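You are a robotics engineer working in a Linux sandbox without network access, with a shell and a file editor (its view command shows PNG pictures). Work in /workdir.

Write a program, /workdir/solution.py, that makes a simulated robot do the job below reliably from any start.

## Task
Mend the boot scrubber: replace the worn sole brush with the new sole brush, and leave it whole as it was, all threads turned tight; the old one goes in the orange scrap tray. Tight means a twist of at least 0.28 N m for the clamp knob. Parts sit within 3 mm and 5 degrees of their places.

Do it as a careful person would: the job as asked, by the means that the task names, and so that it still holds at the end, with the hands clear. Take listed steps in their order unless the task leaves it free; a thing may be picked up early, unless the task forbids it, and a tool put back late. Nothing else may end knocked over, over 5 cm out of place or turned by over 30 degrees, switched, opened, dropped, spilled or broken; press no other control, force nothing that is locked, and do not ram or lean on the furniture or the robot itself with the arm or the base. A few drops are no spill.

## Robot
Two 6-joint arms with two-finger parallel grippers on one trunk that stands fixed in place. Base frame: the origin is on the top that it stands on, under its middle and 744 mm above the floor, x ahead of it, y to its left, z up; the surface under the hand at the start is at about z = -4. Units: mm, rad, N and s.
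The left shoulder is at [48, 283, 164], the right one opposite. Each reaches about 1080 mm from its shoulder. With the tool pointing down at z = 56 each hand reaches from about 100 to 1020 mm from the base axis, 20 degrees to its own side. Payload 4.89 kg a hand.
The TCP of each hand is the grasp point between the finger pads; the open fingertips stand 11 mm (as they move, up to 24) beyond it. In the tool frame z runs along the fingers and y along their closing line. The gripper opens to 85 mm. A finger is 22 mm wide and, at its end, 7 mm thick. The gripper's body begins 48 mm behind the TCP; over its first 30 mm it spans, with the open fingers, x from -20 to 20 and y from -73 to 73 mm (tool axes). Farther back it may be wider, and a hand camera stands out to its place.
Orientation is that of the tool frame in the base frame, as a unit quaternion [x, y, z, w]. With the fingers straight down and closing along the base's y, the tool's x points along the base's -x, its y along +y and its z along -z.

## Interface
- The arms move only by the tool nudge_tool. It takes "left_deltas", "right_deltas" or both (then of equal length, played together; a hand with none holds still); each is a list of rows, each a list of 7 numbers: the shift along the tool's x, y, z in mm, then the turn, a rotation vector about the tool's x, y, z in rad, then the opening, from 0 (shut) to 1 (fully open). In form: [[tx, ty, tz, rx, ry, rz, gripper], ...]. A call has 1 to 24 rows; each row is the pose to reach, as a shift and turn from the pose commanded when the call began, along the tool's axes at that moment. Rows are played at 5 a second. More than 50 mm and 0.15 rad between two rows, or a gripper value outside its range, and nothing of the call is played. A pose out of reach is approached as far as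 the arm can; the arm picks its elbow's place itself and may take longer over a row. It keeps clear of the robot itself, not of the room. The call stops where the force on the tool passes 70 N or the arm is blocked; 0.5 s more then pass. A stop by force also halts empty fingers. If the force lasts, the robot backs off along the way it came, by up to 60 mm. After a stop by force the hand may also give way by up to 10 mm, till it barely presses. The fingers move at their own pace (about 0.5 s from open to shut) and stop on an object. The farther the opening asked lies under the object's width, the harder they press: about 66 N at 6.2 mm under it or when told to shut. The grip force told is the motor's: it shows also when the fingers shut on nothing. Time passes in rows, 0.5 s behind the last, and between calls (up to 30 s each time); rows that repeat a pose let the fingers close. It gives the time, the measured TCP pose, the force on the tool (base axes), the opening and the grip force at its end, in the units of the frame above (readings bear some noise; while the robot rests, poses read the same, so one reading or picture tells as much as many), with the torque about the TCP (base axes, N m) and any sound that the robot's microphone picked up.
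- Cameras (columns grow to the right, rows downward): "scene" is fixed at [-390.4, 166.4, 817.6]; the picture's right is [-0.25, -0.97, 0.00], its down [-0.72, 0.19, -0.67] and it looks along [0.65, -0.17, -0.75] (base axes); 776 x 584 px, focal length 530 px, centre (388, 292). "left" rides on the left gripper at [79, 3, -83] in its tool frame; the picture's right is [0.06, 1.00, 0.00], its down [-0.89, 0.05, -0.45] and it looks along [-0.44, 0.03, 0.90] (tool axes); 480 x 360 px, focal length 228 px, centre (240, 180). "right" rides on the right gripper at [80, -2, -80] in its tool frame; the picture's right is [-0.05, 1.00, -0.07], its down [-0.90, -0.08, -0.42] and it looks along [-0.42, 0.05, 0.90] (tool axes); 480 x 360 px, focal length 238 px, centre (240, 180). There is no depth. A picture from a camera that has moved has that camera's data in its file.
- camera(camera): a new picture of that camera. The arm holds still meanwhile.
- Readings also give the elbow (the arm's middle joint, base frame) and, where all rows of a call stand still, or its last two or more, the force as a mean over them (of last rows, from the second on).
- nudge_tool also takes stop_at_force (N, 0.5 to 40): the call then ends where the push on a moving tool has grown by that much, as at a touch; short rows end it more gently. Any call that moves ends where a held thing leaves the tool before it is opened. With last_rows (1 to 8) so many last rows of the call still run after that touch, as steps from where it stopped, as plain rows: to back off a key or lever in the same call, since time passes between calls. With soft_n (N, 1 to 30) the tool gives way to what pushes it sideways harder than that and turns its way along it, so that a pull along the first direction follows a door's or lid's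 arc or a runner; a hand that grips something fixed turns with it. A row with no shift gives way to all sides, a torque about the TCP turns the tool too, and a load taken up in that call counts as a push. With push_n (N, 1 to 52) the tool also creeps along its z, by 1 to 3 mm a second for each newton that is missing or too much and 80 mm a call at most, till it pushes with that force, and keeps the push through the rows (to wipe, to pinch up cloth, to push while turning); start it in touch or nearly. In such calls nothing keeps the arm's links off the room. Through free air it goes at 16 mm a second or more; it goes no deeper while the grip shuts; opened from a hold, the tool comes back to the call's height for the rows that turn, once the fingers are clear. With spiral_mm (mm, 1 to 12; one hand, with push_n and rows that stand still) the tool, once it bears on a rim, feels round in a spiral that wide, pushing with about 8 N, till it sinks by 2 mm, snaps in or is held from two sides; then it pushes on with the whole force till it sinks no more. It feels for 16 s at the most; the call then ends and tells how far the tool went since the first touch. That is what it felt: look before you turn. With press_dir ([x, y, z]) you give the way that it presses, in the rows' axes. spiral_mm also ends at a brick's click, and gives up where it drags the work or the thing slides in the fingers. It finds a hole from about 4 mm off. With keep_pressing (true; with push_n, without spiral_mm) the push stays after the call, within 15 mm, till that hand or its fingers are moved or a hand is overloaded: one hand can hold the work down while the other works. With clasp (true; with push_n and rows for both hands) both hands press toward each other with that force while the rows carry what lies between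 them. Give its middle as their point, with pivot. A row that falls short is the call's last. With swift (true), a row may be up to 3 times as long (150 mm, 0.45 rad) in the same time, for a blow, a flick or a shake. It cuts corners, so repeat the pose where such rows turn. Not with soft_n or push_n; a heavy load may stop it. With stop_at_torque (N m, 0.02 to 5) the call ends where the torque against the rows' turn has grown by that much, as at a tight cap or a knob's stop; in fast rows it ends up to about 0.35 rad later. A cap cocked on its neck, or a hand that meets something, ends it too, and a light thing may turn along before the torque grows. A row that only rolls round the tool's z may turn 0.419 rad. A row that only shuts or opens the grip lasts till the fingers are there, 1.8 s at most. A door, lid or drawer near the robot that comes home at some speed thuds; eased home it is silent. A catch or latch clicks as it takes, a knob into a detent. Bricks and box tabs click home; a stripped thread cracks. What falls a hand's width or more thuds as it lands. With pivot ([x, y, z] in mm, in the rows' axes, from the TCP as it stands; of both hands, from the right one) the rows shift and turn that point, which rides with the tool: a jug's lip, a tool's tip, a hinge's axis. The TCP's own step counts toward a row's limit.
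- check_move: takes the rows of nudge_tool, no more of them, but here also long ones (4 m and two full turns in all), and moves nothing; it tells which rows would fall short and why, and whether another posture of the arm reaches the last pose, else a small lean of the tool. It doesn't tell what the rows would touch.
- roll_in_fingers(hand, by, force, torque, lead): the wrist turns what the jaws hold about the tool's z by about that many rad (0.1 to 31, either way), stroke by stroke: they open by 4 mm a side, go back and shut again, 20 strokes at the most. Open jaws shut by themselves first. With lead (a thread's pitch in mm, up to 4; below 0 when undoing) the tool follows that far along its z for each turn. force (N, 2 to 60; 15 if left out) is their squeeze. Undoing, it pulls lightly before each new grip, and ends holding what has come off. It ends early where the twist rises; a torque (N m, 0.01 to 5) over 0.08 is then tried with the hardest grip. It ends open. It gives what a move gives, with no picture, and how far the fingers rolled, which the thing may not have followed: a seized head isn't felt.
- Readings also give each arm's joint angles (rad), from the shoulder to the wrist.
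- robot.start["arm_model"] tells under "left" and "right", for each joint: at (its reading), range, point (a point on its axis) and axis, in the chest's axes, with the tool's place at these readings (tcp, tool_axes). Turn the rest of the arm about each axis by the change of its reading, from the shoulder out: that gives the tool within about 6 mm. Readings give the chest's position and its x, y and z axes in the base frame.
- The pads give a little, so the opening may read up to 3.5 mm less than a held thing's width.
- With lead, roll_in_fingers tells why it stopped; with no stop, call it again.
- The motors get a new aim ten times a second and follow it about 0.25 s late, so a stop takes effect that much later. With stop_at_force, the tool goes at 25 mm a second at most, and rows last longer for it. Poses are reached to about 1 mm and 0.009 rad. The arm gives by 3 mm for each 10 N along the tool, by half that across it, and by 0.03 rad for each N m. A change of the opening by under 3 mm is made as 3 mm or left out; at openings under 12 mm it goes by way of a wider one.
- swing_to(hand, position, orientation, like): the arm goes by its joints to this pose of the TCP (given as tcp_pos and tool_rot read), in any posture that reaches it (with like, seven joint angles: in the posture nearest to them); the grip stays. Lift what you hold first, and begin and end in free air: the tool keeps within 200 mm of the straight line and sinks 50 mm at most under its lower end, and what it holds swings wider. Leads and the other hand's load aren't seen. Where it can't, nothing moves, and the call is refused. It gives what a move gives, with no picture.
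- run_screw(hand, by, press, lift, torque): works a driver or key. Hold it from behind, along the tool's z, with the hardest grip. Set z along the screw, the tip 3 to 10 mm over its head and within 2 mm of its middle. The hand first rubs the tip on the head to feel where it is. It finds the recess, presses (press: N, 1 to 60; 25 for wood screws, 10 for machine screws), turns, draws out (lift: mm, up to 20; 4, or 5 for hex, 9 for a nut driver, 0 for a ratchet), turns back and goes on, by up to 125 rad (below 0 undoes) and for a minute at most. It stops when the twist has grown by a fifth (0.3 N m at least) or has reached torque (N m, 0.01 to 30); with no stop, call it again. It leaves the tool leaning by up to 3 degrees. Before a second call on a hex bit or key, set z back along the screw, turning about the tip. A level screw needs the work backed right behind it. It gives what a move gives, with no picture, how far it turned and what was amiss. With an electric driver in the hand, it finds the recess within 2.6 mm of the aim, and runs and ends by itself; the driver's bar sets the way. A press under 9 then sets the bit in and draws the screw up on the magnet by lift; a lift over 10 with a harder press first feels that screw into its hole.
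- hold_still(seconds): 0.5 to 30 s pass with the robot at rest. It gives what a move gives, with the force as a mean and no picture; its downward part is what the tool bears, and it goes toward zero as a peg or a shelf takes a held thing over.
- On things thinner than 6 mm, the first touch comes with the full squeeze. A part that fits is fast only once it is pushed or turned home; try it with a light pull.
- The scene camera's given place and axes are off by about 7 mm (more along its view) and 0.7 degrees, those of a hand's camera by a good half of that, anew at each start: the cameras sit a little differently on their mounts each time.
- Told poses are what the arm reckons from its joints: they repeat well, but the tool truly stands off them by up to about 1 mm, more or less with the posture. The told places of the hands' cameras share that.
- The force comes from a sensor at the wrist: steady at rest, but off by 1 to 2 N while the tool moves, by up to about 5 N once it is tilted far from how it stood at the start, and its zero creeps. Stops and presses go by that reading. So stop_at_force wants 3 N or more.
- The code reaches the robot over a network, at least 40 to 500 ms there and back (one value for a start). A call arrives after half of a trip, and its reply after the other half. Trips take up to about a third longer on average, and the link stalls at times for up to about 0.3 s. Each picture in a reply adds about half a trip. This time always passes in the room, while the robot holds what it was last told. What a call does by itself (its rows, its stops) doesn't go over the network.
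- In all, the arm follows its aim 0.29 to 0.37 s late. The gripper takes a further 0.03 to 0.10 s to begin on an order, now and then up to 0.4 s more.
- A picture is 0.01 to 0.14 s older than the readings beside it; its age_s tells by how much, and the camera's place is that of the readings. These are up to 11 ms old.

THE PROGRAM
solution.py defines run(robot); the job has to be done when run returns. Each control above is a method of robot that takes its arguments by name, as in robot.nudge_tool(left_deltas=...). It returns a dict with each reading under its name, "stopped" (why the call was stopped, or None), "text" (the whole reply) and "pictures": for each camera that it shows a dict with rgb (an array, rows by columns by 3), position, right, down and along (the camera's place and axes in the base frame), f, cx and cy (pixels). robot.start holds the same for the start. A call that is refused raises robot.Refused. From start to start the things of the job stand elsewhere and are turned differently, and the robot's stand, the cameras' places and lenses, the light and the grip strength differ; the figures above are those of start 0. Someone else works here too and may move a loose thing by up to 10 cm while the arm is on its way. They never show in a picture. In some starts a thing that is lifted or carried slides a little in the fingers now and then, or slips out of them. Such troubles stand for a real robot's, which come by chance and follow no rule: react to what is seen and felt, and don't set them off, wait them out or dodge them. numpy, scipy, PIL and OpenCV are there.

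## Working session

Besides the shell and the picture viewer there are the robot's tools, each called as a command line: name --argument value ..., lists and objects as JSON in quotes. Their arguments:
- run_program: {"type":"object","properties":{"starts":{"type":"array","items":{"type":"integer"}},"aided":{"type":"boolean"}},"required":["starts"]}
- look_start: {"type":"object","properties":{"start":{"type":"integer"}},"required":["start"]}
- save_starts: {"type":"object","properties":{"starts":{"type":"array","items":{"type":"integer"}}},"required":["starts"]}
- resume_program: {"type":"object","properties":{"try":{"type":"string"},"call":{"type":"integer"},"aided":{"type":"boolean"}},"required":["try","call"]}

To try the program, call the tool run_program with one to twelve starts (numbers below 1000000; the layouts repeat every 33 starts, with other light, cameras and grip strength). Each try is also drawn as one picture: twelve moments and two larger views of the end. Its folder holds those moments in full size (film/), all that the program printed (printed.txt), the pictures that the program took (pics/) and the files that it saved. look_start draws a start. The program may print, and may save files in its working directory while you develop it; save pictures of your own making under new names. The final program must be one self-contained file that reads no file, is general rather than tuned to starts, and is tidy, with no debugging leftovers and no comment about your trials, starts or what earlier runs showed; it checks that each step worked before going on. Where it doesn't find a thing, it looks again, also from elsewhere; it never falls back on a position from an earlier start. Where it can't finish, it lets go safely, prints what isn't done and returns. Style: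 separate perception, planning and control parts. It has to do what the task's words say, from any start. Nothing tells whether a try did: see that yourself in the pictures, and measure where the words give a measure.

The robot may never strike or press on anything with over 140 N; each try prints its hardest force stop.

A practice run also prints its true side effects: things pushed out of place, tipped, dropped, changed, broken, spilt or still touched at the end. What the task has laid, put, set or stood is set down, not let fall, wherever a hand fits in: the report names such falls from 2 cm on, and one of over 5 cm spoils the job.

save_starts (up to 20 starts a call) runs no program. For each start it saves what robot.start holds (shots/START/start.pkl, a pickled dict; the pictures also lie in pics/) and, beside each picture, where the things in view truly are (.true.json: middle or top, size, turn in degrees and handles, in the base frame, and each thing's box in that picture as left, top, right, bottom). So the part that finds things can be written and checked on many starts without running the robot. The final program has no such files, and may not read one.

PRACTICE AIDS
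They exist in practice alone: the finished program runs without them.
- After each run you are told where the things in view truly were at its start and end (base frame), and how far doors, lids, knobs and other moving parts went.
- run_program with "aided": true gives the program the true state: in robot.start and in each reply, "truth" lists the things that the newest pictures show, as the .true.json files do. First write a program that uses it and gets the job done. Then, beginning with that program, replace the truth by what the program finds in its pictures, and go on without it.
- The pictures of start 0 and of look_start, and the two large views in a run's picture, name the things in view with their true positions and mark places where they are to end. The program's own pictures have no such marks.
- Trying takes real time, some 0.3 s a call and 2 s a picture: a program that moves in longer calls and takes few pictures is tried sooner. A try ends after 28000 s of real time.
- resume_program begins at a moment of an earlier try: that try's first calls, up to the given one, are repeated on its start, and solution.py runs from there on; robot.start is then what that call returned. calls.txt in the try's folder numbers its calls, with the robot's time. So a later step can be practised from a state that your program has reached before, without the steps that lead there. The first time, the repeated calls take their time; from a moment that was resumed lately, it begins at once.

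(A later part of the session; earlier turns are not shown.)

```bash
cd /workdir && cat src/e_arm.py src/c_tracking.py
```

```text
# =============================================================================
# Control
# =============================================================================

class Link:
    """The robot together with its newest readings."""

    def __init__(self, robot):
        self.robot, self.readings = robot, dict(robot.start)

    def call(self, control, **arguments):
        try:
            reply = getattr(self.robot, control)(**arguments)
        except self.robot.Refused as refusal:
            raise Trouble(f"the robot refused a move ({refusal})") from refusal
        self.readings.update(reply)
        return reply


class Arm:
    """One arm: where it was last told to be, what it holds, and its plain moves."""
    ROWS, STRIDE, TWIST, ROLL = 21, 46.0, 0.14, 0.41

    def __init__(self, link, side):
        self.link, self.side, self.lens = link, side, Lens()
        self.kinematics = Kinematics(link.readings["arm_model"][side], np.array(link.readings["chest position"]))
        self.aim, self.opening = self.tool, min(self.width, FULL_OPENING)
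        self.part = self.grip = None
        self.refused = []

    @property
    def load(self):
        """The held part in the tool frame."""
        return self.part and self.part.at(inverse(self.grip.tool))

    @property
    def carried(self):
        """The held part where it is now."""
        return self.part.at(self.tool @ self.load.frame)

    def reading(self, name):
        return np.array(self.link.readings[f"{self.side}_{name}"], float)

    @property
    def tool(self):
        return pose(self.reading("tcp_pos"), Rotation.from_quat(self.reading("tool_rot")).as_matrix())

    @property
    def width(self):
        return float(self.reading("width"))

    def spheres(self, tools, opening, load=None):
        """The spheres of the arm, hand and load at each tool pose, and which poses are in reach."""
        carried = hand_spheres(opening)
        if load is not None:
            carried = np.concatenate([carried, np.pad(load.hull_points(), ((0, 0), (0, 1)), constant_values=1)])
        postures, reached = self.kinematics.solve(tools)
        return self.kinematics.spheres(postures, carried), reached

    def body(self):
        return self.spheres(self.tool, self.width, self.load)[0][0]

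    def play(self, tools, openings=None, **options):
        """Play poses as the rows of one call.  Only the stops asked for in the options may end it early."""
        openings = np.broadcast_to(self.opening if openings is None else openings, len(tools))
        rows = [np.concatenate([*step_between(self.aim, tool), [np.clip(opening / FULL_OPENING, 0, 1)]]).tolist()
                for tool, opening in zip(tools, openings)]
        reply = self.link.call("nudge_tool", **{f"{self.side}_deltas": rows}, **options)
        stopped = reply["stopped"]
        short = "out of reach" in reply["text"] and not stopped and not coincide(self.tool, tools[-1], 3)
        self.refused += tools[-1:] * short
        self.opening = float(openings[-1])
        self.aim = self.tool if stopped or short or "push_n" in options else tools[-1]
        if self.part and ("left the tool" in (stopped or "") or not self.grip.fits(self.width)):
            self.part.frame = self.carried.frame
            lost, self.part = self.part, None
            raise Trouble(f"the {lost.kind} slipped out of the fingers")
        if short:
            raise OutOfReach(f"the {self.side} arm did not get where it was sent")
        if stopped and not options:
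            raise Trouble(f"the {self.side} arm was stopped ({stopped})")
        return reply

    def follow(self, tools, opening=None, **options):
        """Play any number of poses; tell whether a stop ended them."""
        return any(self.play(tools[first:first + self.ROWS], opening, **options)["stopped"]
                   for first in range(0, len(tools), self.ROWS))

    def travel(self, legs, opening=None):
        """Follow finely spaced legs of a route in rows that are as long as allowed."""
        tools = [self.aim]
        for leg in legs:
            for tool, following in zip(leg, leg[1:] + [None]):
                ahead = (np.inf, np.inf) if following is None else gap_between(tools[-1], following)
                if (ahead[0] > self.STRIDE or ahead[1] > self.TWIST) and not coincide(tools[-1], tool, 0.1):
                    tools += straight_line(tools[-1], tool, self.STRIDE, self.TWIST)
        self.follow(tools[1:], opening)

    def move(self, goal, opening=None, stride=30.0, **options):
        return self.follow(straight_line(self.aim, goal, stride, self.TWIST), opening, **options)

    def settle(self, goal, opening=None):
        """Move through free air till the measured pose is the goal."""
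        for _ in range(3):
            self.aim = self.tool
            self.move(goal, opening)
            distance, angle = gap_between(self.tool, goal)
            if distance < 0.6 and angle < 0.006:
                break

    def feel(self, rise, force, stride=5.0):
        """Move up or down till the push grows by the force; tell whether it did."""
        return self.move(shifted(self.aim, rise * Z), stride=stride, stop_at_force=force)

    def set_opening(self, opening):
        self.play([self.aim] * 2, opening)

    def rolled(self, angle, rise=0.0, stride=ROLL):
        """Poses that roll the tool anticlockwise, as seen from above, while it rises."""
        count = int(np.ceil(abs(angle) / stride))
        return [self.aim @ flat_pose(0, 0, -rise * k / count, -angle * k / count) for k in range(1, count + 1)]


def move_together(link, arms, goals):
    """Take both open hands in straight lines to their goals."""
    steps = [np.concatenate(step_between(arm.tool, goal)) for arm, goal in zip(arms, goals)]
    count = max(len(straight_line(arm.tool, goal, Arm.STRIDE, Arm.TWIST)) for arm, goal in zip(arms, goals))
    reply = link.call("nudge_tool", **{f"{arm.side}_deltas": [(step * k / count).tolist() + [1.0] for k in range(1, count + 1)]
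                                       for arm, step in zip(arms, steps)})
    for arm in arms:
        arm.aim, arm.opening = arm.tool, FULL_OPENING
    if reply["stopped"]:
        raise Trouble(f"the arms were stopped ({reply['stopped']})")


class Scene:
    """What stands where: the table, the things on it, and those of them that make up the scrubber."""

    def __init__(self, views, needs_leaflet=True):
        for lens in {view.lens for view in views}:
            lens.learn_table([view for view in views if view.lens is lens])
        self.ground = Ground(views, TABLE_HEIGHT)
        self.things, self.assembly = [Thing("mast", np.eye(4))], []
        leaflet, scrubber = Thing("leaflet", np.eye(4)), Thing("scrubber", np.eye(4))
        for thing in (leaflet, scrubber):
            if not self.discover(views, thing) and (thing is scrubber or needs_leaflet):
                raise Trouble(f"the {thing.kind} was not found")
        refine(views, [Freedom([scrubber], scrubber.frame, (20, 20, 8), (0, 0, 0.2), 0.05)], self.things,
               (14, 10, 6, 4, 3), calibrate=True)
        self.things.remove(scrubber)
        self.base = replace(scrubber, kind="base")
        self.assembly = [self.base] + [Thing(kind, np.eye(4), scrubber.scale, seat) for kind, seat in SEATS]
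        for part in self.assembly[1:]:
            part.frame = self.seat_of(part)
        self.things += self.assembly
        self.ground.points[..., 2] = self.ground.height = self.base.frame[2, 3]

    def seat_of(self, part):
        return self.base.frame @ pose(part.seat[:3, 3] * self.base.scale, part.seat[:3, :3])

    def besides(self, thing):
        return [other for other in self.things if other is not thing]

    def remove(self, thing):
        self.things = self.besides(thing)
        self.assembly = [part for part in self.assembly if part is not thing]

    @contextmanager
    def without(self, things):
        """The scene as it would be with these things gone."""
        kept, self.things = self.things, [thing for thing in self.things if thing not in things]
        yield
        self.things = kept

    def parts_of(self, host):
        return self.assembly if host is self.base else [host]

    def add(self, thing, frame, mounted=False):
        self.remove(thing)
        thing.frame = frame
        self.things.append(thing)
        if mounted:
            self.assembly.append(thing)

    def adopt(self, thing, fits):
        """Move a thing to the best of the fits, if that is good enough."""
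        evidence, best = max(fits, key=lambda fit: fit[0], default=(0, None))
        if evidence > 0:
            thing.scale, thing.stretch = best.scale, best.stretch
            self.add(thing, best.like(thing.frame), self.is_seated(best))
            if thing in self.assembly:
                thing.frame[:2, 3] = self.seat_of(thing)[:2, 3]
        return evidence > 0

    def is_seated(self, part):
        if part.seat is None:
            return False
        seat = self.seat_of(part)
        (x, y, z), spin = step_between(seat, part.like(seat))
        if part.kind == "knob":
            return np.hypot(x, y) < 5 and z < THREAD_LENGTH + 6 and tilt_of(part.frame) < 0.3
        return np.linalg.norm((x, y, z)) < 6 and np.linalg.norm(spin) < 0.09

    def holds(self, host, part):
        """Whether a part lies as it should in the tray or on the base; a knob does so only once it is tightened."""
        if host is self.base:
            return part in self.assembly and part.kind != "knob"
        inner, outer = (np.abs(apply(inverse(host.frame), thing.points(1e3))) for thing in (part, host))
        return bool((inner.max(0) < outer.max(0))[:2].all() and inner[:, 2].min() < 10)

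    def hints(self, views, thing):
        looks = LOOKS[thing.kind]
        return self.ground.spots_coloured(views, looks.colours, looks.height, looks.width, self.besides(thing))

    def discover(self, views, thing):
        """Look all over the table for a thing that stands upright."""
        looks, others, fits = LOOKS[thing.kind], self.besides(thing), []
        for spot, size in itertools.product(self.hints(views, thing), {1 - looks.size, 1 + looks.size}):
            yaws, laid = looks.yaws, replace(thing, scale=thing.scale * size).laid(spot, np.eye(3))
            if thing.kind in ("leaflet", "scrubber"):
                yaws = yaws[np.sin(yaws - np.arctan2(spot[1], spot[0])) < 0]
            guess = sweep(views, laid, others, looks.radius, looks.step, yaws)
            if self.ground.top[self.ground.cells(guess.points(40))].mean() > 0.4:
                fits.append(fitted(views, guess, others))
        return self.adopt(thing, fits)

    def identify(self, views, thing, foot):
        """Look about a point of the table for a thing, however it may have come to rest."""
        looks, fits = LOOKS[thing.kind], []
        others = [other for other in self.besides(thing) if other.gaps(np.append(foot, 250)[None]) < 0]

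        def weigh(likelihood, evidence, fit):
            if evidence > 0 and fit.bottom > foot[2] - 5:
                likelihood -= 0.025 * tilt_of(fit.frame)
                fits.append((likelihood * coverage(views, fit, others) * support(views, fit, others)[0], fit))

        if thing.seat is not None:
            if np.linalg.norm(foot - self.base.frame[:3, 3]) < 200:
                self.track_assembly(views)
            knob = thing.kind == "knob"
            seated = sweep(views, thing.at(self.seat_of(thing)), others, 0, 1, looks.yaws if knob else [0])
            weigh(1.03, *fitted(views, seated, others, -4, (6, 4, 2, 2), rise=5 * knob))
        for lump, tip in itertools.product(lumps(views, looks, foot, others), (0 * Z, *looks.tips)):
            laid = thing.laid(np.append(lump[:2], foot[2]), turn(yaw_of(thing.frame) * Z) @ turn(tip))
            height = (lump - laid.middle)[2]
            for rise in (0, height)[:1 + (height > 8)]:
                guess = sweep(views, laid.at(shifted(laid.frame, rise * Z)), [], looks.radius, looks.step, looks.yaws)
                weigh(0.96, *fitted(views, guess, others, 6, (14, 10, 7, 5, 3, 2), rise=20, tilt=0.3))
                if not rise and not tip.any():
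                    weigh(1.0, *fitted(views, guess, others))
        return self.adopt(thing, fits)

    def track(self, views, thing, held=()):
        """Look for a thing where it was last seen, and round about."""
        looks, others = LOOKS.get(thing.kind), self.besides(thing) + list(held)
        if thing in self.assembly:
            self.track_assembly(views, held)
        else:
            moved = sweep(views, thing, others, 110, looks.step, looks.yaws)
            self.adopt(thing, [fitted(views, thing, others, 0, (3, 2, 2)), fitted(views, thing, others, 3),
                               fitted(views, moved, others, 10)])
        return support(views, thing, others)[0] > 0.4

    def set_assembly(self, frames):
        for part, frame in zip(self.assembly, frames):
            part.frame = frame

    def refit_assembly(self, views, held=(), reaches=(8, 5, 3, 2, 2), calibrate=False):
        """Refit the base with the parts on it, each of which has some play."""
        size, rise = (0.02, 5) if calibrate else (0, 0)
        freedoms = [Freedom(self.assembly, self.base.frame, (reaches[0] / 2, reaches[0] / 2, rise), (0, 0, reaches[0] / 400), size)]
        for part in self.assembly[1:]:
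            if part.kind == "knob":
                part.frame = sweep(views, part, self.besides(part), 0, 1, LOOKS["knob"].yaws).frame
            freedoms.append(Freedom([part], part.frame, *PLAY[part.kind]))
        refine(views, freedoms, self.things + list(held), reaches, calibrate)
        self.ground.points[..., 2] = self.ground.height = self.base.frame[2, 3]

    def track_assembly(self, views, held=()):
        """Refit the scrubber close by, or farther off where the views speak clearly for that."""
        best = known = [part.frame for part in self.assembly]
        moved = sweep(views, self.base, self.besides(self.base) + list(held), 110, 6, np.arange(-3, 4) / 10)
        most, near, far = 0, np.eye(4), moved.frame @ inverse(self.base.frame)
        for motion, reaches, doubt in ((near, (3, 2, 2), 0), (near, (8, 5, 3, 2, 2), 12), (near, (20, 14, 8, 5, 3, 2), 20),
                                       (far, (14, 8, 5, 3, 2), 30)):
            self.set_assembly([motion @ frame for frame in known])
            self.refit_assembly(views, held, reaches)
            evidence = sum(max(merit(views, part, self.besides(part) + list(held)), 0) for part in self.assembly) - doubt
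            if evidence > most:
                most, best = evidence, [part.frame for part in self.assembly]
        self.set_assembly(best)

    def track_held(self, view, thing):
        """Refit a thing that may have slid or turned between the pads; a small change is not believed."""
        knob = thing.kind == "knob"
        guess = sweep([view], thing, self.things, 0, 1, LOOKS["knob"].yaws if knob else [0])
        play = ((0, 0, 5), (0, 0, 0.2)) if knob else ((3, 0.5, 4), (0.01, 0.05, 0.01))
        refine([view], [Freedom([guess], view.tool, *play)], self.things, (12, 8, 5, 3, 2))
        change = np.linalg.norm(guess.middle - thing.middle) + 60 * np.linalg.norm(guess.frame[:3, 2] - thing.frame[:3, 2])
        if change < 4.5 or merit([view], guess, self.things) < 0:
            return thing
        return thing.at(shifted(thing.frame, guess.middle - thing.middle)) if knob else guess

    def hiding_places(self, views):
        """The middles of the largest parts of the table that none of the views shows."""
        ground = self.ground
        hidden = ground.top & ~ground.footprints(self.things)
        solids = [solid for thing in self.things for solid in thing.solids()]
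        for view in views:
            hidden[hidden] = ~view.sees(ground.points[hidden] + 10 * Z, solids)
        room = ground.room(hidden)
        peaks = (room == ndimage.maximum_filter(room, 31)) & (room > 12)
        return ground.points[peaks][np.argsort(-room[peaks])]
```

```bash
cd /workdir && cat src/d_planner.py
```

```text
@dataclass
class Handling:
    """How a kind of part is moved.

    It is approached from the hover height, sinks by the depth from the rim or
    stud top into its seat, and may seem to stop short of that by the slack.
    """
    weight: float
    hover: float
    depth: float
    slack: float


HANDLING = {
    "knob": Handling(0.5, 50, STUD_TOP - KNOB_SEAT - THREAD_LENGTH, 5),
    "side brush": Handling(5.5, 125, STUD_TOP - BLOCK_SEAT, 7),
    "frame": Handling(3.5, 135, STUD_TOP - FRAME_SEAT, 14),
    "worn brush": Handling(2.5, 100, FRAME_SEAT - POCKET_FLOOR, 4),
    "new brush": Handling(2.5, 100, FRAME_SEAT - POCKET_FLOOR, 4),
}


@dataclass
class Grip:
    """A way to hold a thing: the tool's pose in the thing's frame, the width between the pads, and how awkward it is."""
    tool: np.ndarray
    width: float
    cost: float

    @property
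    def opening(self):
        return min(self.width + 13, FULL_OPENING)

    @property
    def release(self):
        return min(self.width + 7, FULL_OPENING)

    def fits(self, width):
        return max(self.width - 6, 0.8) < width < self.width + 5


def grips_of(thing):
    """The ways to take an upright part from above."""
    scale = thing.scale

    def grip(x, y, tips, width, yaw, pitch, cost):
        rotation = pointing_down(yaw, pitch)
        lowest = np.array([x, y, tips + 11 * abs(np.sin(pitch))])
        return Grip(pose(lowest - rotation[:, 2] * fingertip_reach(width), rotation), width, cost)

    if thing.kind == "knob":
        return [grip(0, 0, 6 * scale, 39 * scale, yaw, 0, 0) for yaw in np.arange(12) * np.pi / 6]
    if thing.kind == "side brush":
        return [grip(0, 0, 63 * scale + 3, 38 * scale, yaw, pitch, 400 * abs(pitch))
                for yaw in (-np.pi / 2, np.pi / 2) for pitch in (0, 0.25, -0.25)]
    if thing.kind == "frame":
        return [grip(x * scale, -68.5 * scale, 9 * scale, 3 * scale, yaw, pitch, 3 * abs(x) + 400 * abs(pitch))
                for x in (0, -16, 16, -32, 32, -48, 48) for yaw in (0, np.pi) for pitch in (0, 0.3, -0.3)]
    return [grip(x, 0, 2.5, 52 * scale, yaw, pitch, 5 * abs(x) + 400 * abs(pitch - 0.25))
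            for x in (0, -20, 20) for yaw in (0, np.pi) for pitch in (0.25, 0, 0.5, -0.25)]


# The slabs of each part that the pads can pinch, each with the index of the axis across which.
SOLE_SLABS = [(box("wood", 70, 26, (0, 14)), 1), (box("wood", 40, 19, (0, 39)), 2)]
SLABS = {
    "worn brush": SOLE_SLABS,
    "new brush": SOLE_SLABS,
    "frame": [(SHAPES["frame"][0], 1)],
    "side brush": [(box("wood", 19, 55, (62, 80)), 0), (box("wood", 19, 55, (0, 30)), 0),
                   (SHAPES["side brush"][0], 2), (SHAPES["side brush"][1], 2)],
    "knob": [(box("grey", 4, 19.5, (9, 24)).placed(flat_pose(0, 0, 0, yaw)), 1) for yaw in np.arange(6) * np.pi / 6],
}


def any_grips(thing):
    """The ways to pinch a part from any side but below, for when it lies awkwardly."""
    pad = grid(np.arange(-10, 11, 2), np.arange(-33, 0, 2), 0).reshape(-1, 3)[:, [0, 2, 1]]
    middle, upward, foot, grips = thing.at(np.eye(4)).middle, thing.frame[2, :3], thing.bottom, {}
    for (slab, axis), angle, sign in itertools.product(SLABS[thing.kind], np.arange(24) * np.pi / 12, (1, -1)):
        slab = slab.placed(np.eye(4), thing.scale)
        across, first, second = np.roll(np.eye(3), -axis, 0)
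        along, width = np.cos(angle) * first + np.sin(angle) * second, 2 * slab.half[axis]
        axes = np.column_stack([np.cross(sign * across, along), sign * across, along])
        lean = np.arccos(np.clip(-upward @ slab.frame[:3, :3] @ along, -1, 1))
        if lean > 1.2 or width > FULL_OPENING - 6:
            continue
        for u, v in itertools.product(np.linspace(-1, 1, 5), repeat=2):
            tool = slab.frame @ pose((u * first + v * second) * slab.half + (5 - fingertip_reach(width)) * along, axes)
            tool = shifted(tool, max(0, foot + 2 - lowest_point(thing.frame @ tool, width)) * upward)
            contact = apply(tool, pad + fingertip_reach(width) * Z)
            contact = contact[slab.distance(contact) < 0]
            if len(contact) > 14:
                lever = np.abs(np.cross(contact.mean(0) - middle, [Z, upward]) @ tool[:3, 1]).max()
                cost = 5 * lever + 300 * lean + 5000 / len(contact) + 10 * max(0, width - 60)
                grips[tuple(tool.round(1).flat)] = Grip(tool, width, cost)
    return list(grips.values())


def way_out(tool, laden=False):
    """The way in which a hand leaves a grip, with or without the part: steeply, or along the fingers if they lean far."""
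    if tool[2, 2] > -0.85:
        return -tool[:3, 2]
    return Z if laden else unit(Z - tool[2, 1] * tool[:3, 1])


def tips_of(part):
    """Turns from upright toward the way a part lies: those after which it is much more upright, and last the whole one."""
    tilt = tilt_of(part.frame)
    axis = unit(np.cross(part.frame[2, :3], Z)) if tilt < 2.8 else np.eye(3)[SHAPES[part.kind][0].half.argmax()]
    return [angle * axis for angle in (*np.arange(0, max(tilt - 0.8, 0.1), 0.17), tilt)]


def thinned(options, count):
    """The first few options and ever fewer of the later ones."""
    return [options[k - 1] for k in np.unique(np.geomspace(1, len(options) + 1, count).astype(int))[:-1]]


@dataclass
class Transfer:
    """A plan to move a part: which arm takes it how, and to which of the targets it goes."""
    arm: object
    grip: Grip
    target: np.ndarray
    targets: list


class Planner:
    """Finds grips, places and routes that keep the arms clear of the scene and of each other."""
    TRAVEL_GAP, TRAVEL_HEIGHT = 14.0, 95.0

    def __init__(self, scene, arms):
        self.scene, self.arms, self.booked, self.missed = scene, arms, {}, []
        self.resting = {arm: self.reachable_rests(arm) for arm in arms}

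    def rival(self, arm):
        return next(other for other in self.arms if other is not arm)

    def clearance(self, arm, tools, opening, load=None, touching=(), rival=None):
        """The least free gap at each tool pose.  The load (a thing in the tool frame) may meet the touching things."""
        kinematics, ground = arm.kinematics, self.scene.ground
        balls, reached = arm.spheres(tools, opening, load)
        bare = kinematics.LINKS + len(hand_spheres(opening))
        if rival is None:
            rival = self.rival(arm).body()[:kinematics.COLUMN]
        gaps = [np.where(reached, np.inf, -np.inf),
                sphere_gaps(kinematics.with_berth(balls[:, :bare]), kinematics.with_berth(rival)) - 25,
                sphere_gaps(balls[:, kinematics.FOREARM:bare], balls[:, :kinematics.UPPER_ARM]) - 29,
                sphere_gaps(balls[:, kinematics.LINKS:bare], balls[:, :kinematics.FOREARM]) - 22]
        for body in (rival, balls[:, :kinematics.FOREARM]) if load else ():
            margins = np.outer(np.arange(body.shape[-2]) >= kinematics.COLUMN, (0, 0, 0, 22))
            gaps.append(sphere_gaps(balls[:, bare:], body + margins))
        gaps += [np.linalg.norm((np.array(tools) - tool) * (60, 60, 60, 1), axis=(1, 2)) - 30 for tool in arm.refused]
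        balls[:, :kinematics.LINKS, 3] += 10
        balls = balls[:, kinematics.COLUMN:]
        bare -= kinematics.COLUMN
        gaps.append((ground.wall - 10 - balls[..., :3] @ ground.backward - balls[..., 3]).min(1))
        gaps.append((balls[..., 2] - balls[..., 3] - ground.height)[:, :bare if touching else None].min(1))
        for thing in self.scene.things:
            gaps.append(thing.gaps(balls[:, :bare] if thing in touching else balls).min(1))
        return np.min(gaps, 0)

    def reserved(self, arm, tool, above, load):
        """The room that an arm needs to come down on a pose from the one above and, up at the knobs, to roll there."""
        rolls = np.arange(6) * np.pi / 3 if tool[2, 3] > self.scene.ground.height + KNOB_SEAT else [0]
        tools = [above] + [tool @ flat_pose(0, 0, 0, roll) for roll in rolls]
        bodies = *arm.spheres(tools[:2], FULL_OPENING, load)[0], *arm.spheres(tools[1:], FULL_OPENING)[0]
        return np.concatenate([Kinematics.with_berth(body) for body in bodies])

    def can_dip(self, arm, start, part, grip, touching, laden):
        """Whether the hand can get to its grip on the part and away again, laden one way and empty the other."""
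        tool, load, rises = part.frame @ grip.tool, part.at(inverse(grip.tool)), np.linspace(0, HANDLING[part.kind].hover, 9)
        full, empty = ([shifted(tool, rise * way) for rise in rises] for way in (Z if laden else way_out(tool, True), way_out(tool)))
        opening = grip.release if laden else grip.opening
        with self.scene.without([part]):
            if self.clearance(arm, full, grip.width, load, [part, *touching]).min() < 0.5:
                return False
        return bool(self.clearance(arm, empty, opening).min() > 0.5
                    and any(self.rests(self.rival(arm), self.reserved(arm, tool, full[-1], load)))
                    and self.route(arm, start, (full if laden else empty)[-1], opening, load if laden else None, None))

    def effort(self, arm, tool):
        """How unwelcome a pose is: far off, near the wrist's limit or the upper arm, or like a grip that has missed."""
        roll = arm.kinematics.solve(tool)[0][0, 5]
        balls = arm.spheres(tool, FULL_OPENING)[0][0]
        squeeze = sphere_gaps(balls[Kinematics.LINKS:], balls[:Kinematics.UPPER_ARM])
        return (0.5 * np.linalg.norm(tool[:2, 3] - arm.kinematics.base[:2]) + 20 * abs(roll) + 300 * max(0, abs(roll) - 2.5)
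                + 3 * max(0, 70 - squeeze) + 250 * sum(coincide(tool, other, 20) for other in self.missed))

    def pickups(self, arm, part, grips):
        """Of these grips, some with which the arm can lift the part where it is, the best first."""
        hull = np.pad(part.hull_points(), ((0, 0), (0, 1)))
        touching = [thing for thing in self.scene.things if thing.gaps(hull).min() < 8 or {part, thing} <= {*self.scene.assembly}]
        free = []
        for opening in {grip.opening for grip in grips}:
            some = [grip for grip in grips if grip.opening == opening]
            free += itertools.compress(some, self.clearance(arm, [part.frame @ grip.tool for grip in some], opening) > 0.5)
        free.sort(key=lambda grip: grip.cost + self.effort(arm, part.frame @ grip.tool))
        return (grip for grip in thinned(free, 60) if self.can_dip(arm, arm.aim, part, grip, touching, laden=False))

    def delivery(self, arm, start, part, grip, targets, touching):
        """The first of the targets to which the arm can bring the part with this grip."""
        with self.scene.without([part]):
            free = targets and self.clearance(arm, [target @ grip.tool for target in targets], grip.release) > 0.5
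            return next((target for target in itertools.compress(targets, free)
                         if self.can_dip(arm, start, part.at(target), grip, touching, laden=True)), None)

    def transfer(self, part, targets, touching=(), grips=None):
        """The easiest way to move the part to one of the targets; None if there is none."""
        options = []
        for arm in self.arms if targets else ():
            for grip in self.pickups(arm, part, grips_of(part) if grips is None else grips):
                tool = part.frame @ grip.tool
                start = shifted(tool, HANDLING[part.kind].hover * way_out(tool, laden=True))
                target = self.delivery(arm, start, part, grip, targets, touching)
                if target is not None:
                    cost = grip.cost + sum(self.effort(arm, frame @ grip.tool) for frame in (part.frame, target))
                    options.append((cost + gap_between(part.frame, target)[0], Transfer(arm, grip, target, targets)))
                    break
        return min(options, key=lambda option: option[0])[1] if options else None

    def parking(self, part, near, tip=0 * Z):
        """Poses on the bare table with room around them, the best first."""
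        ground = self.scene.ground
        taken = self.scene.besides(part) + [other.at(frame) for other, frame in self.booked.items() if other is not part]
        spaces = ground.room(~ground.footprints(taken)), ground.room(ground.top)
        spots = ground.points[::5, ::5][ground.bare[::5, ::5]]
        options = []
        for yaw in np.arange(12) * np.pi / 6:
            laid = part.laid(np.zeros(3), turn(yaw * Z) @ turn(tip))
            cells = ground.cells(spots[:, None] + laid.points(30))
            bare, (apart, inland) = ground.bare[cells].mean(1), (space[cells].min(1) for space in spaces)
            costs = np.linalg.norm(spots - near, axis=1) + 9 * np.maximum(80 - apart, 0) + 4 * np.maximum(70 - inland, 0)
            costs += 25 * gap_between(laid.frame, part.frame)[1] + 1500 * (1 - bare) + np.maximum(200 - spots[:, 0], 0)
            options += [(costs[k], shifted(laid.frame, spots[k])) for k in np.flatnonzero((apart > 12) & (bare > 0.6) & (inland > 15))]
        return [frame for _, frame in thinned(sorted(options, key=lambda option: option[0]), 150)]

    def book_parking(self, parts):
        """Keep room for a stack of parts, given from the bottom up, so that the upper ones leave some for the lower."""
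        for index, part in enumerate(parts):
            with self.scene.without(parts[index + 1:]):
                plan = self.transfer(part, self.parking(part, part.frame[:3, 3]))
            if plan:
                self.booked[part] = plan.target

    def stopovers(self, part, targets, touching):
        """Some upright poses on the table from which the part could be moved on to a target."""
        with self.scene.without([part]):
            return [frame for frame in self.parking(part, part.frame[:3, 3]) if self.transfer(part.at(frame), targets, touching)]

    def detour(self, part, targets, touching):
        """A move with any grip to a stopover; failing that, one that leaves the part as nearly upright as can be."""
        grips, upright = any_grips(part), tilt_of(part.frame) < 0.3
        for tip in tips_of(part)[:-1]:
            laid = part.laid(np.zeros(3), turn(tip)).frame
            usable = [grip for grip in grips if (laid @ grip.tool)[2, 2] < -0.3 and lowest_point(laid @ grip.tool, grip.width) > 0.5]
            if usable:
                places = self.stopovers(part, targets, touching) if upright else self.parking(part, part.frame[:3, 3], tip)
                plan = self.transfer(part, places, grips=usable)
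                if plan:
                    return plan
        return None

    def refuges(self, arm):
        """Poses on the table in which an arm can leave what it holds: as upright as can be, or else as it hangs."""
        for tip in tips_of(arm.part) + tips_of(arm.carried)[1:]:
            places = self.parking(arm.part, arm.aim[:3, 3], tip)
            if self.delivery(arm, arm.aim, arm.part, arm.grip, places, ()) is not None:
                return places
        return []

    def roll_range(self, arm, centre, opening):
        """The widest range of yaws through which the upright hand can roll about a point."""
        yaws = yaw_of(arm.kinematics.tools(arm.kinematics.solve(pose(centre, pointing_down(0)))[0] * [1, 1, 1, 1, 1, 0])[0])
        yaws = yaws + np.pi + np.arange(-28, 29) / 10
        with self.scene.without(self.scene.assembly):
            free = self.clearance(arm, [pose(centre, pointing_down(yaw)) for yaw in yaws], opening) > 6
        room = ndimage.distance_transform_edt(np.pad(free, 1))[1:-1]
        half = (room.max() - 1) / 10
        return yaws[room.argmax()] - half, yaws[room.argmax()] + half

    def ascent(self, arm, tool, height, opening, load, rival):
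        """Poses from this one straight up to the height, or as far as the arm gets freely."""
        tools = [tool] + straight_line(tool, shifted(tool, max(height - tool[2, 3], 0) * Z), 15)
        gaps = self.clearance(arm, tools, opening, load, rival=rival)
        free = np.append(gaps >= min(self.TRAVEL_GAP, gaps[0] - 2), False)
        return tools[:free.argmin()]

    def route(self, arm, start, goal, opening, load, rival):
        """Legs of tool poses to the goal: up, round by the joints, and down.  None if there is no free way."""
        if coincide(start, goal):
            return [[goal]]
        hang = max(end[2, 3] - arm.spheres(end, opening, load)[0][0, Kinematics.LINKS:, 2].min() for end in (start, goal))
        lowest = self.scene.ground.height + hang + self.TRAVEL_HEIGHT * (gap_between(start, goal)[0] > 30)
        widest, best = 0.0, None
        for drawn_in, rise in itertools.product((False, True), (0, 50, 100, 160, 230, 310)):
            up, down = (self.ascent(arm, end, lowest + rise, opening, load, rival) for end in (start, goal))
            swing = arm.kinematics.swing(up[-1], down[-1], drawn_in)
            gaps = self.clearance(arm, swing, opening, load, rival=rival)
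            if gaps.min() > widest:
                widest, best = gaps.min(), [up, swing, down[::-1]]
            if best and gaps.min() >= min(self.TRAVEL_GAP, gaps[0] - 1, gaps[-1] - 1):
                break
        return best

    def reachable_rests(self, arm):
        """Poses high up round an arm's base to which it can swing."""
        base, sign = arm.kinematics.base, arm.kinematics.sign
        rests = [pose(np.append(base[:2], height) + turn(bearing * Z) @ (reach * X), pointing_down(bearing - sign * np.pi / 4))
                 for height, reach in ((400, 300), (600, 330)) for bearing in sign * np.array([-0.2, 0.3, 0.8, 1.3, 1.8, -0.6, -1.0, 2.3, -1.4])]
        return [rest for rest in rests if self.clearance(arm, [rest], FULL_OPENING).min() > self.TRAVEL_GAP
                and self.route(arm, arm.aim, rest, FULL_OPENING, None, None)]

    def rests(self, arm, reserved):
        """Poses in which an arm can wait clear of the reserved spheres, each with the arm's own spheres."""
        for rest in sorted(self.resting[arm], key=lambda rest: not coincide(arm.aim, rest)):
            body = arm.spheres(rest, arm.opening, arm.load)[0][0]
            if sphere_gaps(Kinematics.with_berth(body)[Kinematics.COLUMN:], reserved) > 30:
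                yield rest, body

    def journey(self, arm, goal, opening, reserved):
        """Three routes: this arm steps back if it must, the other one leaves the reserved spheres, this one goes to the goal."""
        other = self.rival(arm)
        for start, body in itertools.chain([(arm.aim, arm.body())], itertools.islice(self.rests(arm, other.body()), 3)):
            back = self.route(arm, arm.aim, start, opening, arm.load, other.body())
            for rest, waiting in itertools.islice(self.rests(other, reserved), 6 if back else 0):
                aside = self.route(other, other.aim, rest, other.opening, other.load, body)
                onward = aside and self.route(arm, start, goal, opening, arm.load, waiting)
                if onward:
                    return back, aside, onward
        return None

    def viewpoints(self, arms, target, distance, yaws=np.arange(8) * np.pi / 4, pitches=(0.2, 0.55, -0.1)):
        """Arms and tool poses from which a hand camera sees the surroundings of a point, the best first."""
        around = target + 8 * Z + grid((-60, 0, 60), (-60, 0, 60), 0).reshape(-1, 3)
        solids = [solid for thing in self.scene.things for solid in thing.solids()]
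        options = []
        for arm, yaw, pitch, scale in itertools.product(arms, yaws, pitches, (1, 1.3)):
            rotation = pointing_down(yaw, pitch)
            eye = target - rotation @ unit(np.array([-0.3, 0, 0.95])) * distance * scale
            tool = pose(eye - rotation @ (80, 0, -81), rotation)
            if self.clearance(arm, [tool], FULL_OPENING).min() > self.TRAVEL_GAP:
                rays, reach = unit(around - eye), np.linalg.norm(around - eye, axis=1)
                own = arm.spheres(tool, FULL_OPENING)[0][0, :Kinematics.FOREARM]
                hidden = blocked(eye, rays, own, reach) | (cast(solids, eye, rays)[0] < reach - 60)
                cost = 1500 * hidden.mean() + 300 * (scale + abs(pitch - pitches[0])) + self.effort(arm, tool)
                options.append((cost, arm, tool, np.column_stack([np.linspace(eye, target, 8), np.linspace(0, 30, 8)])))
        return [option[1:] for option in sorted(options, key=lambda option: option[0])]
```

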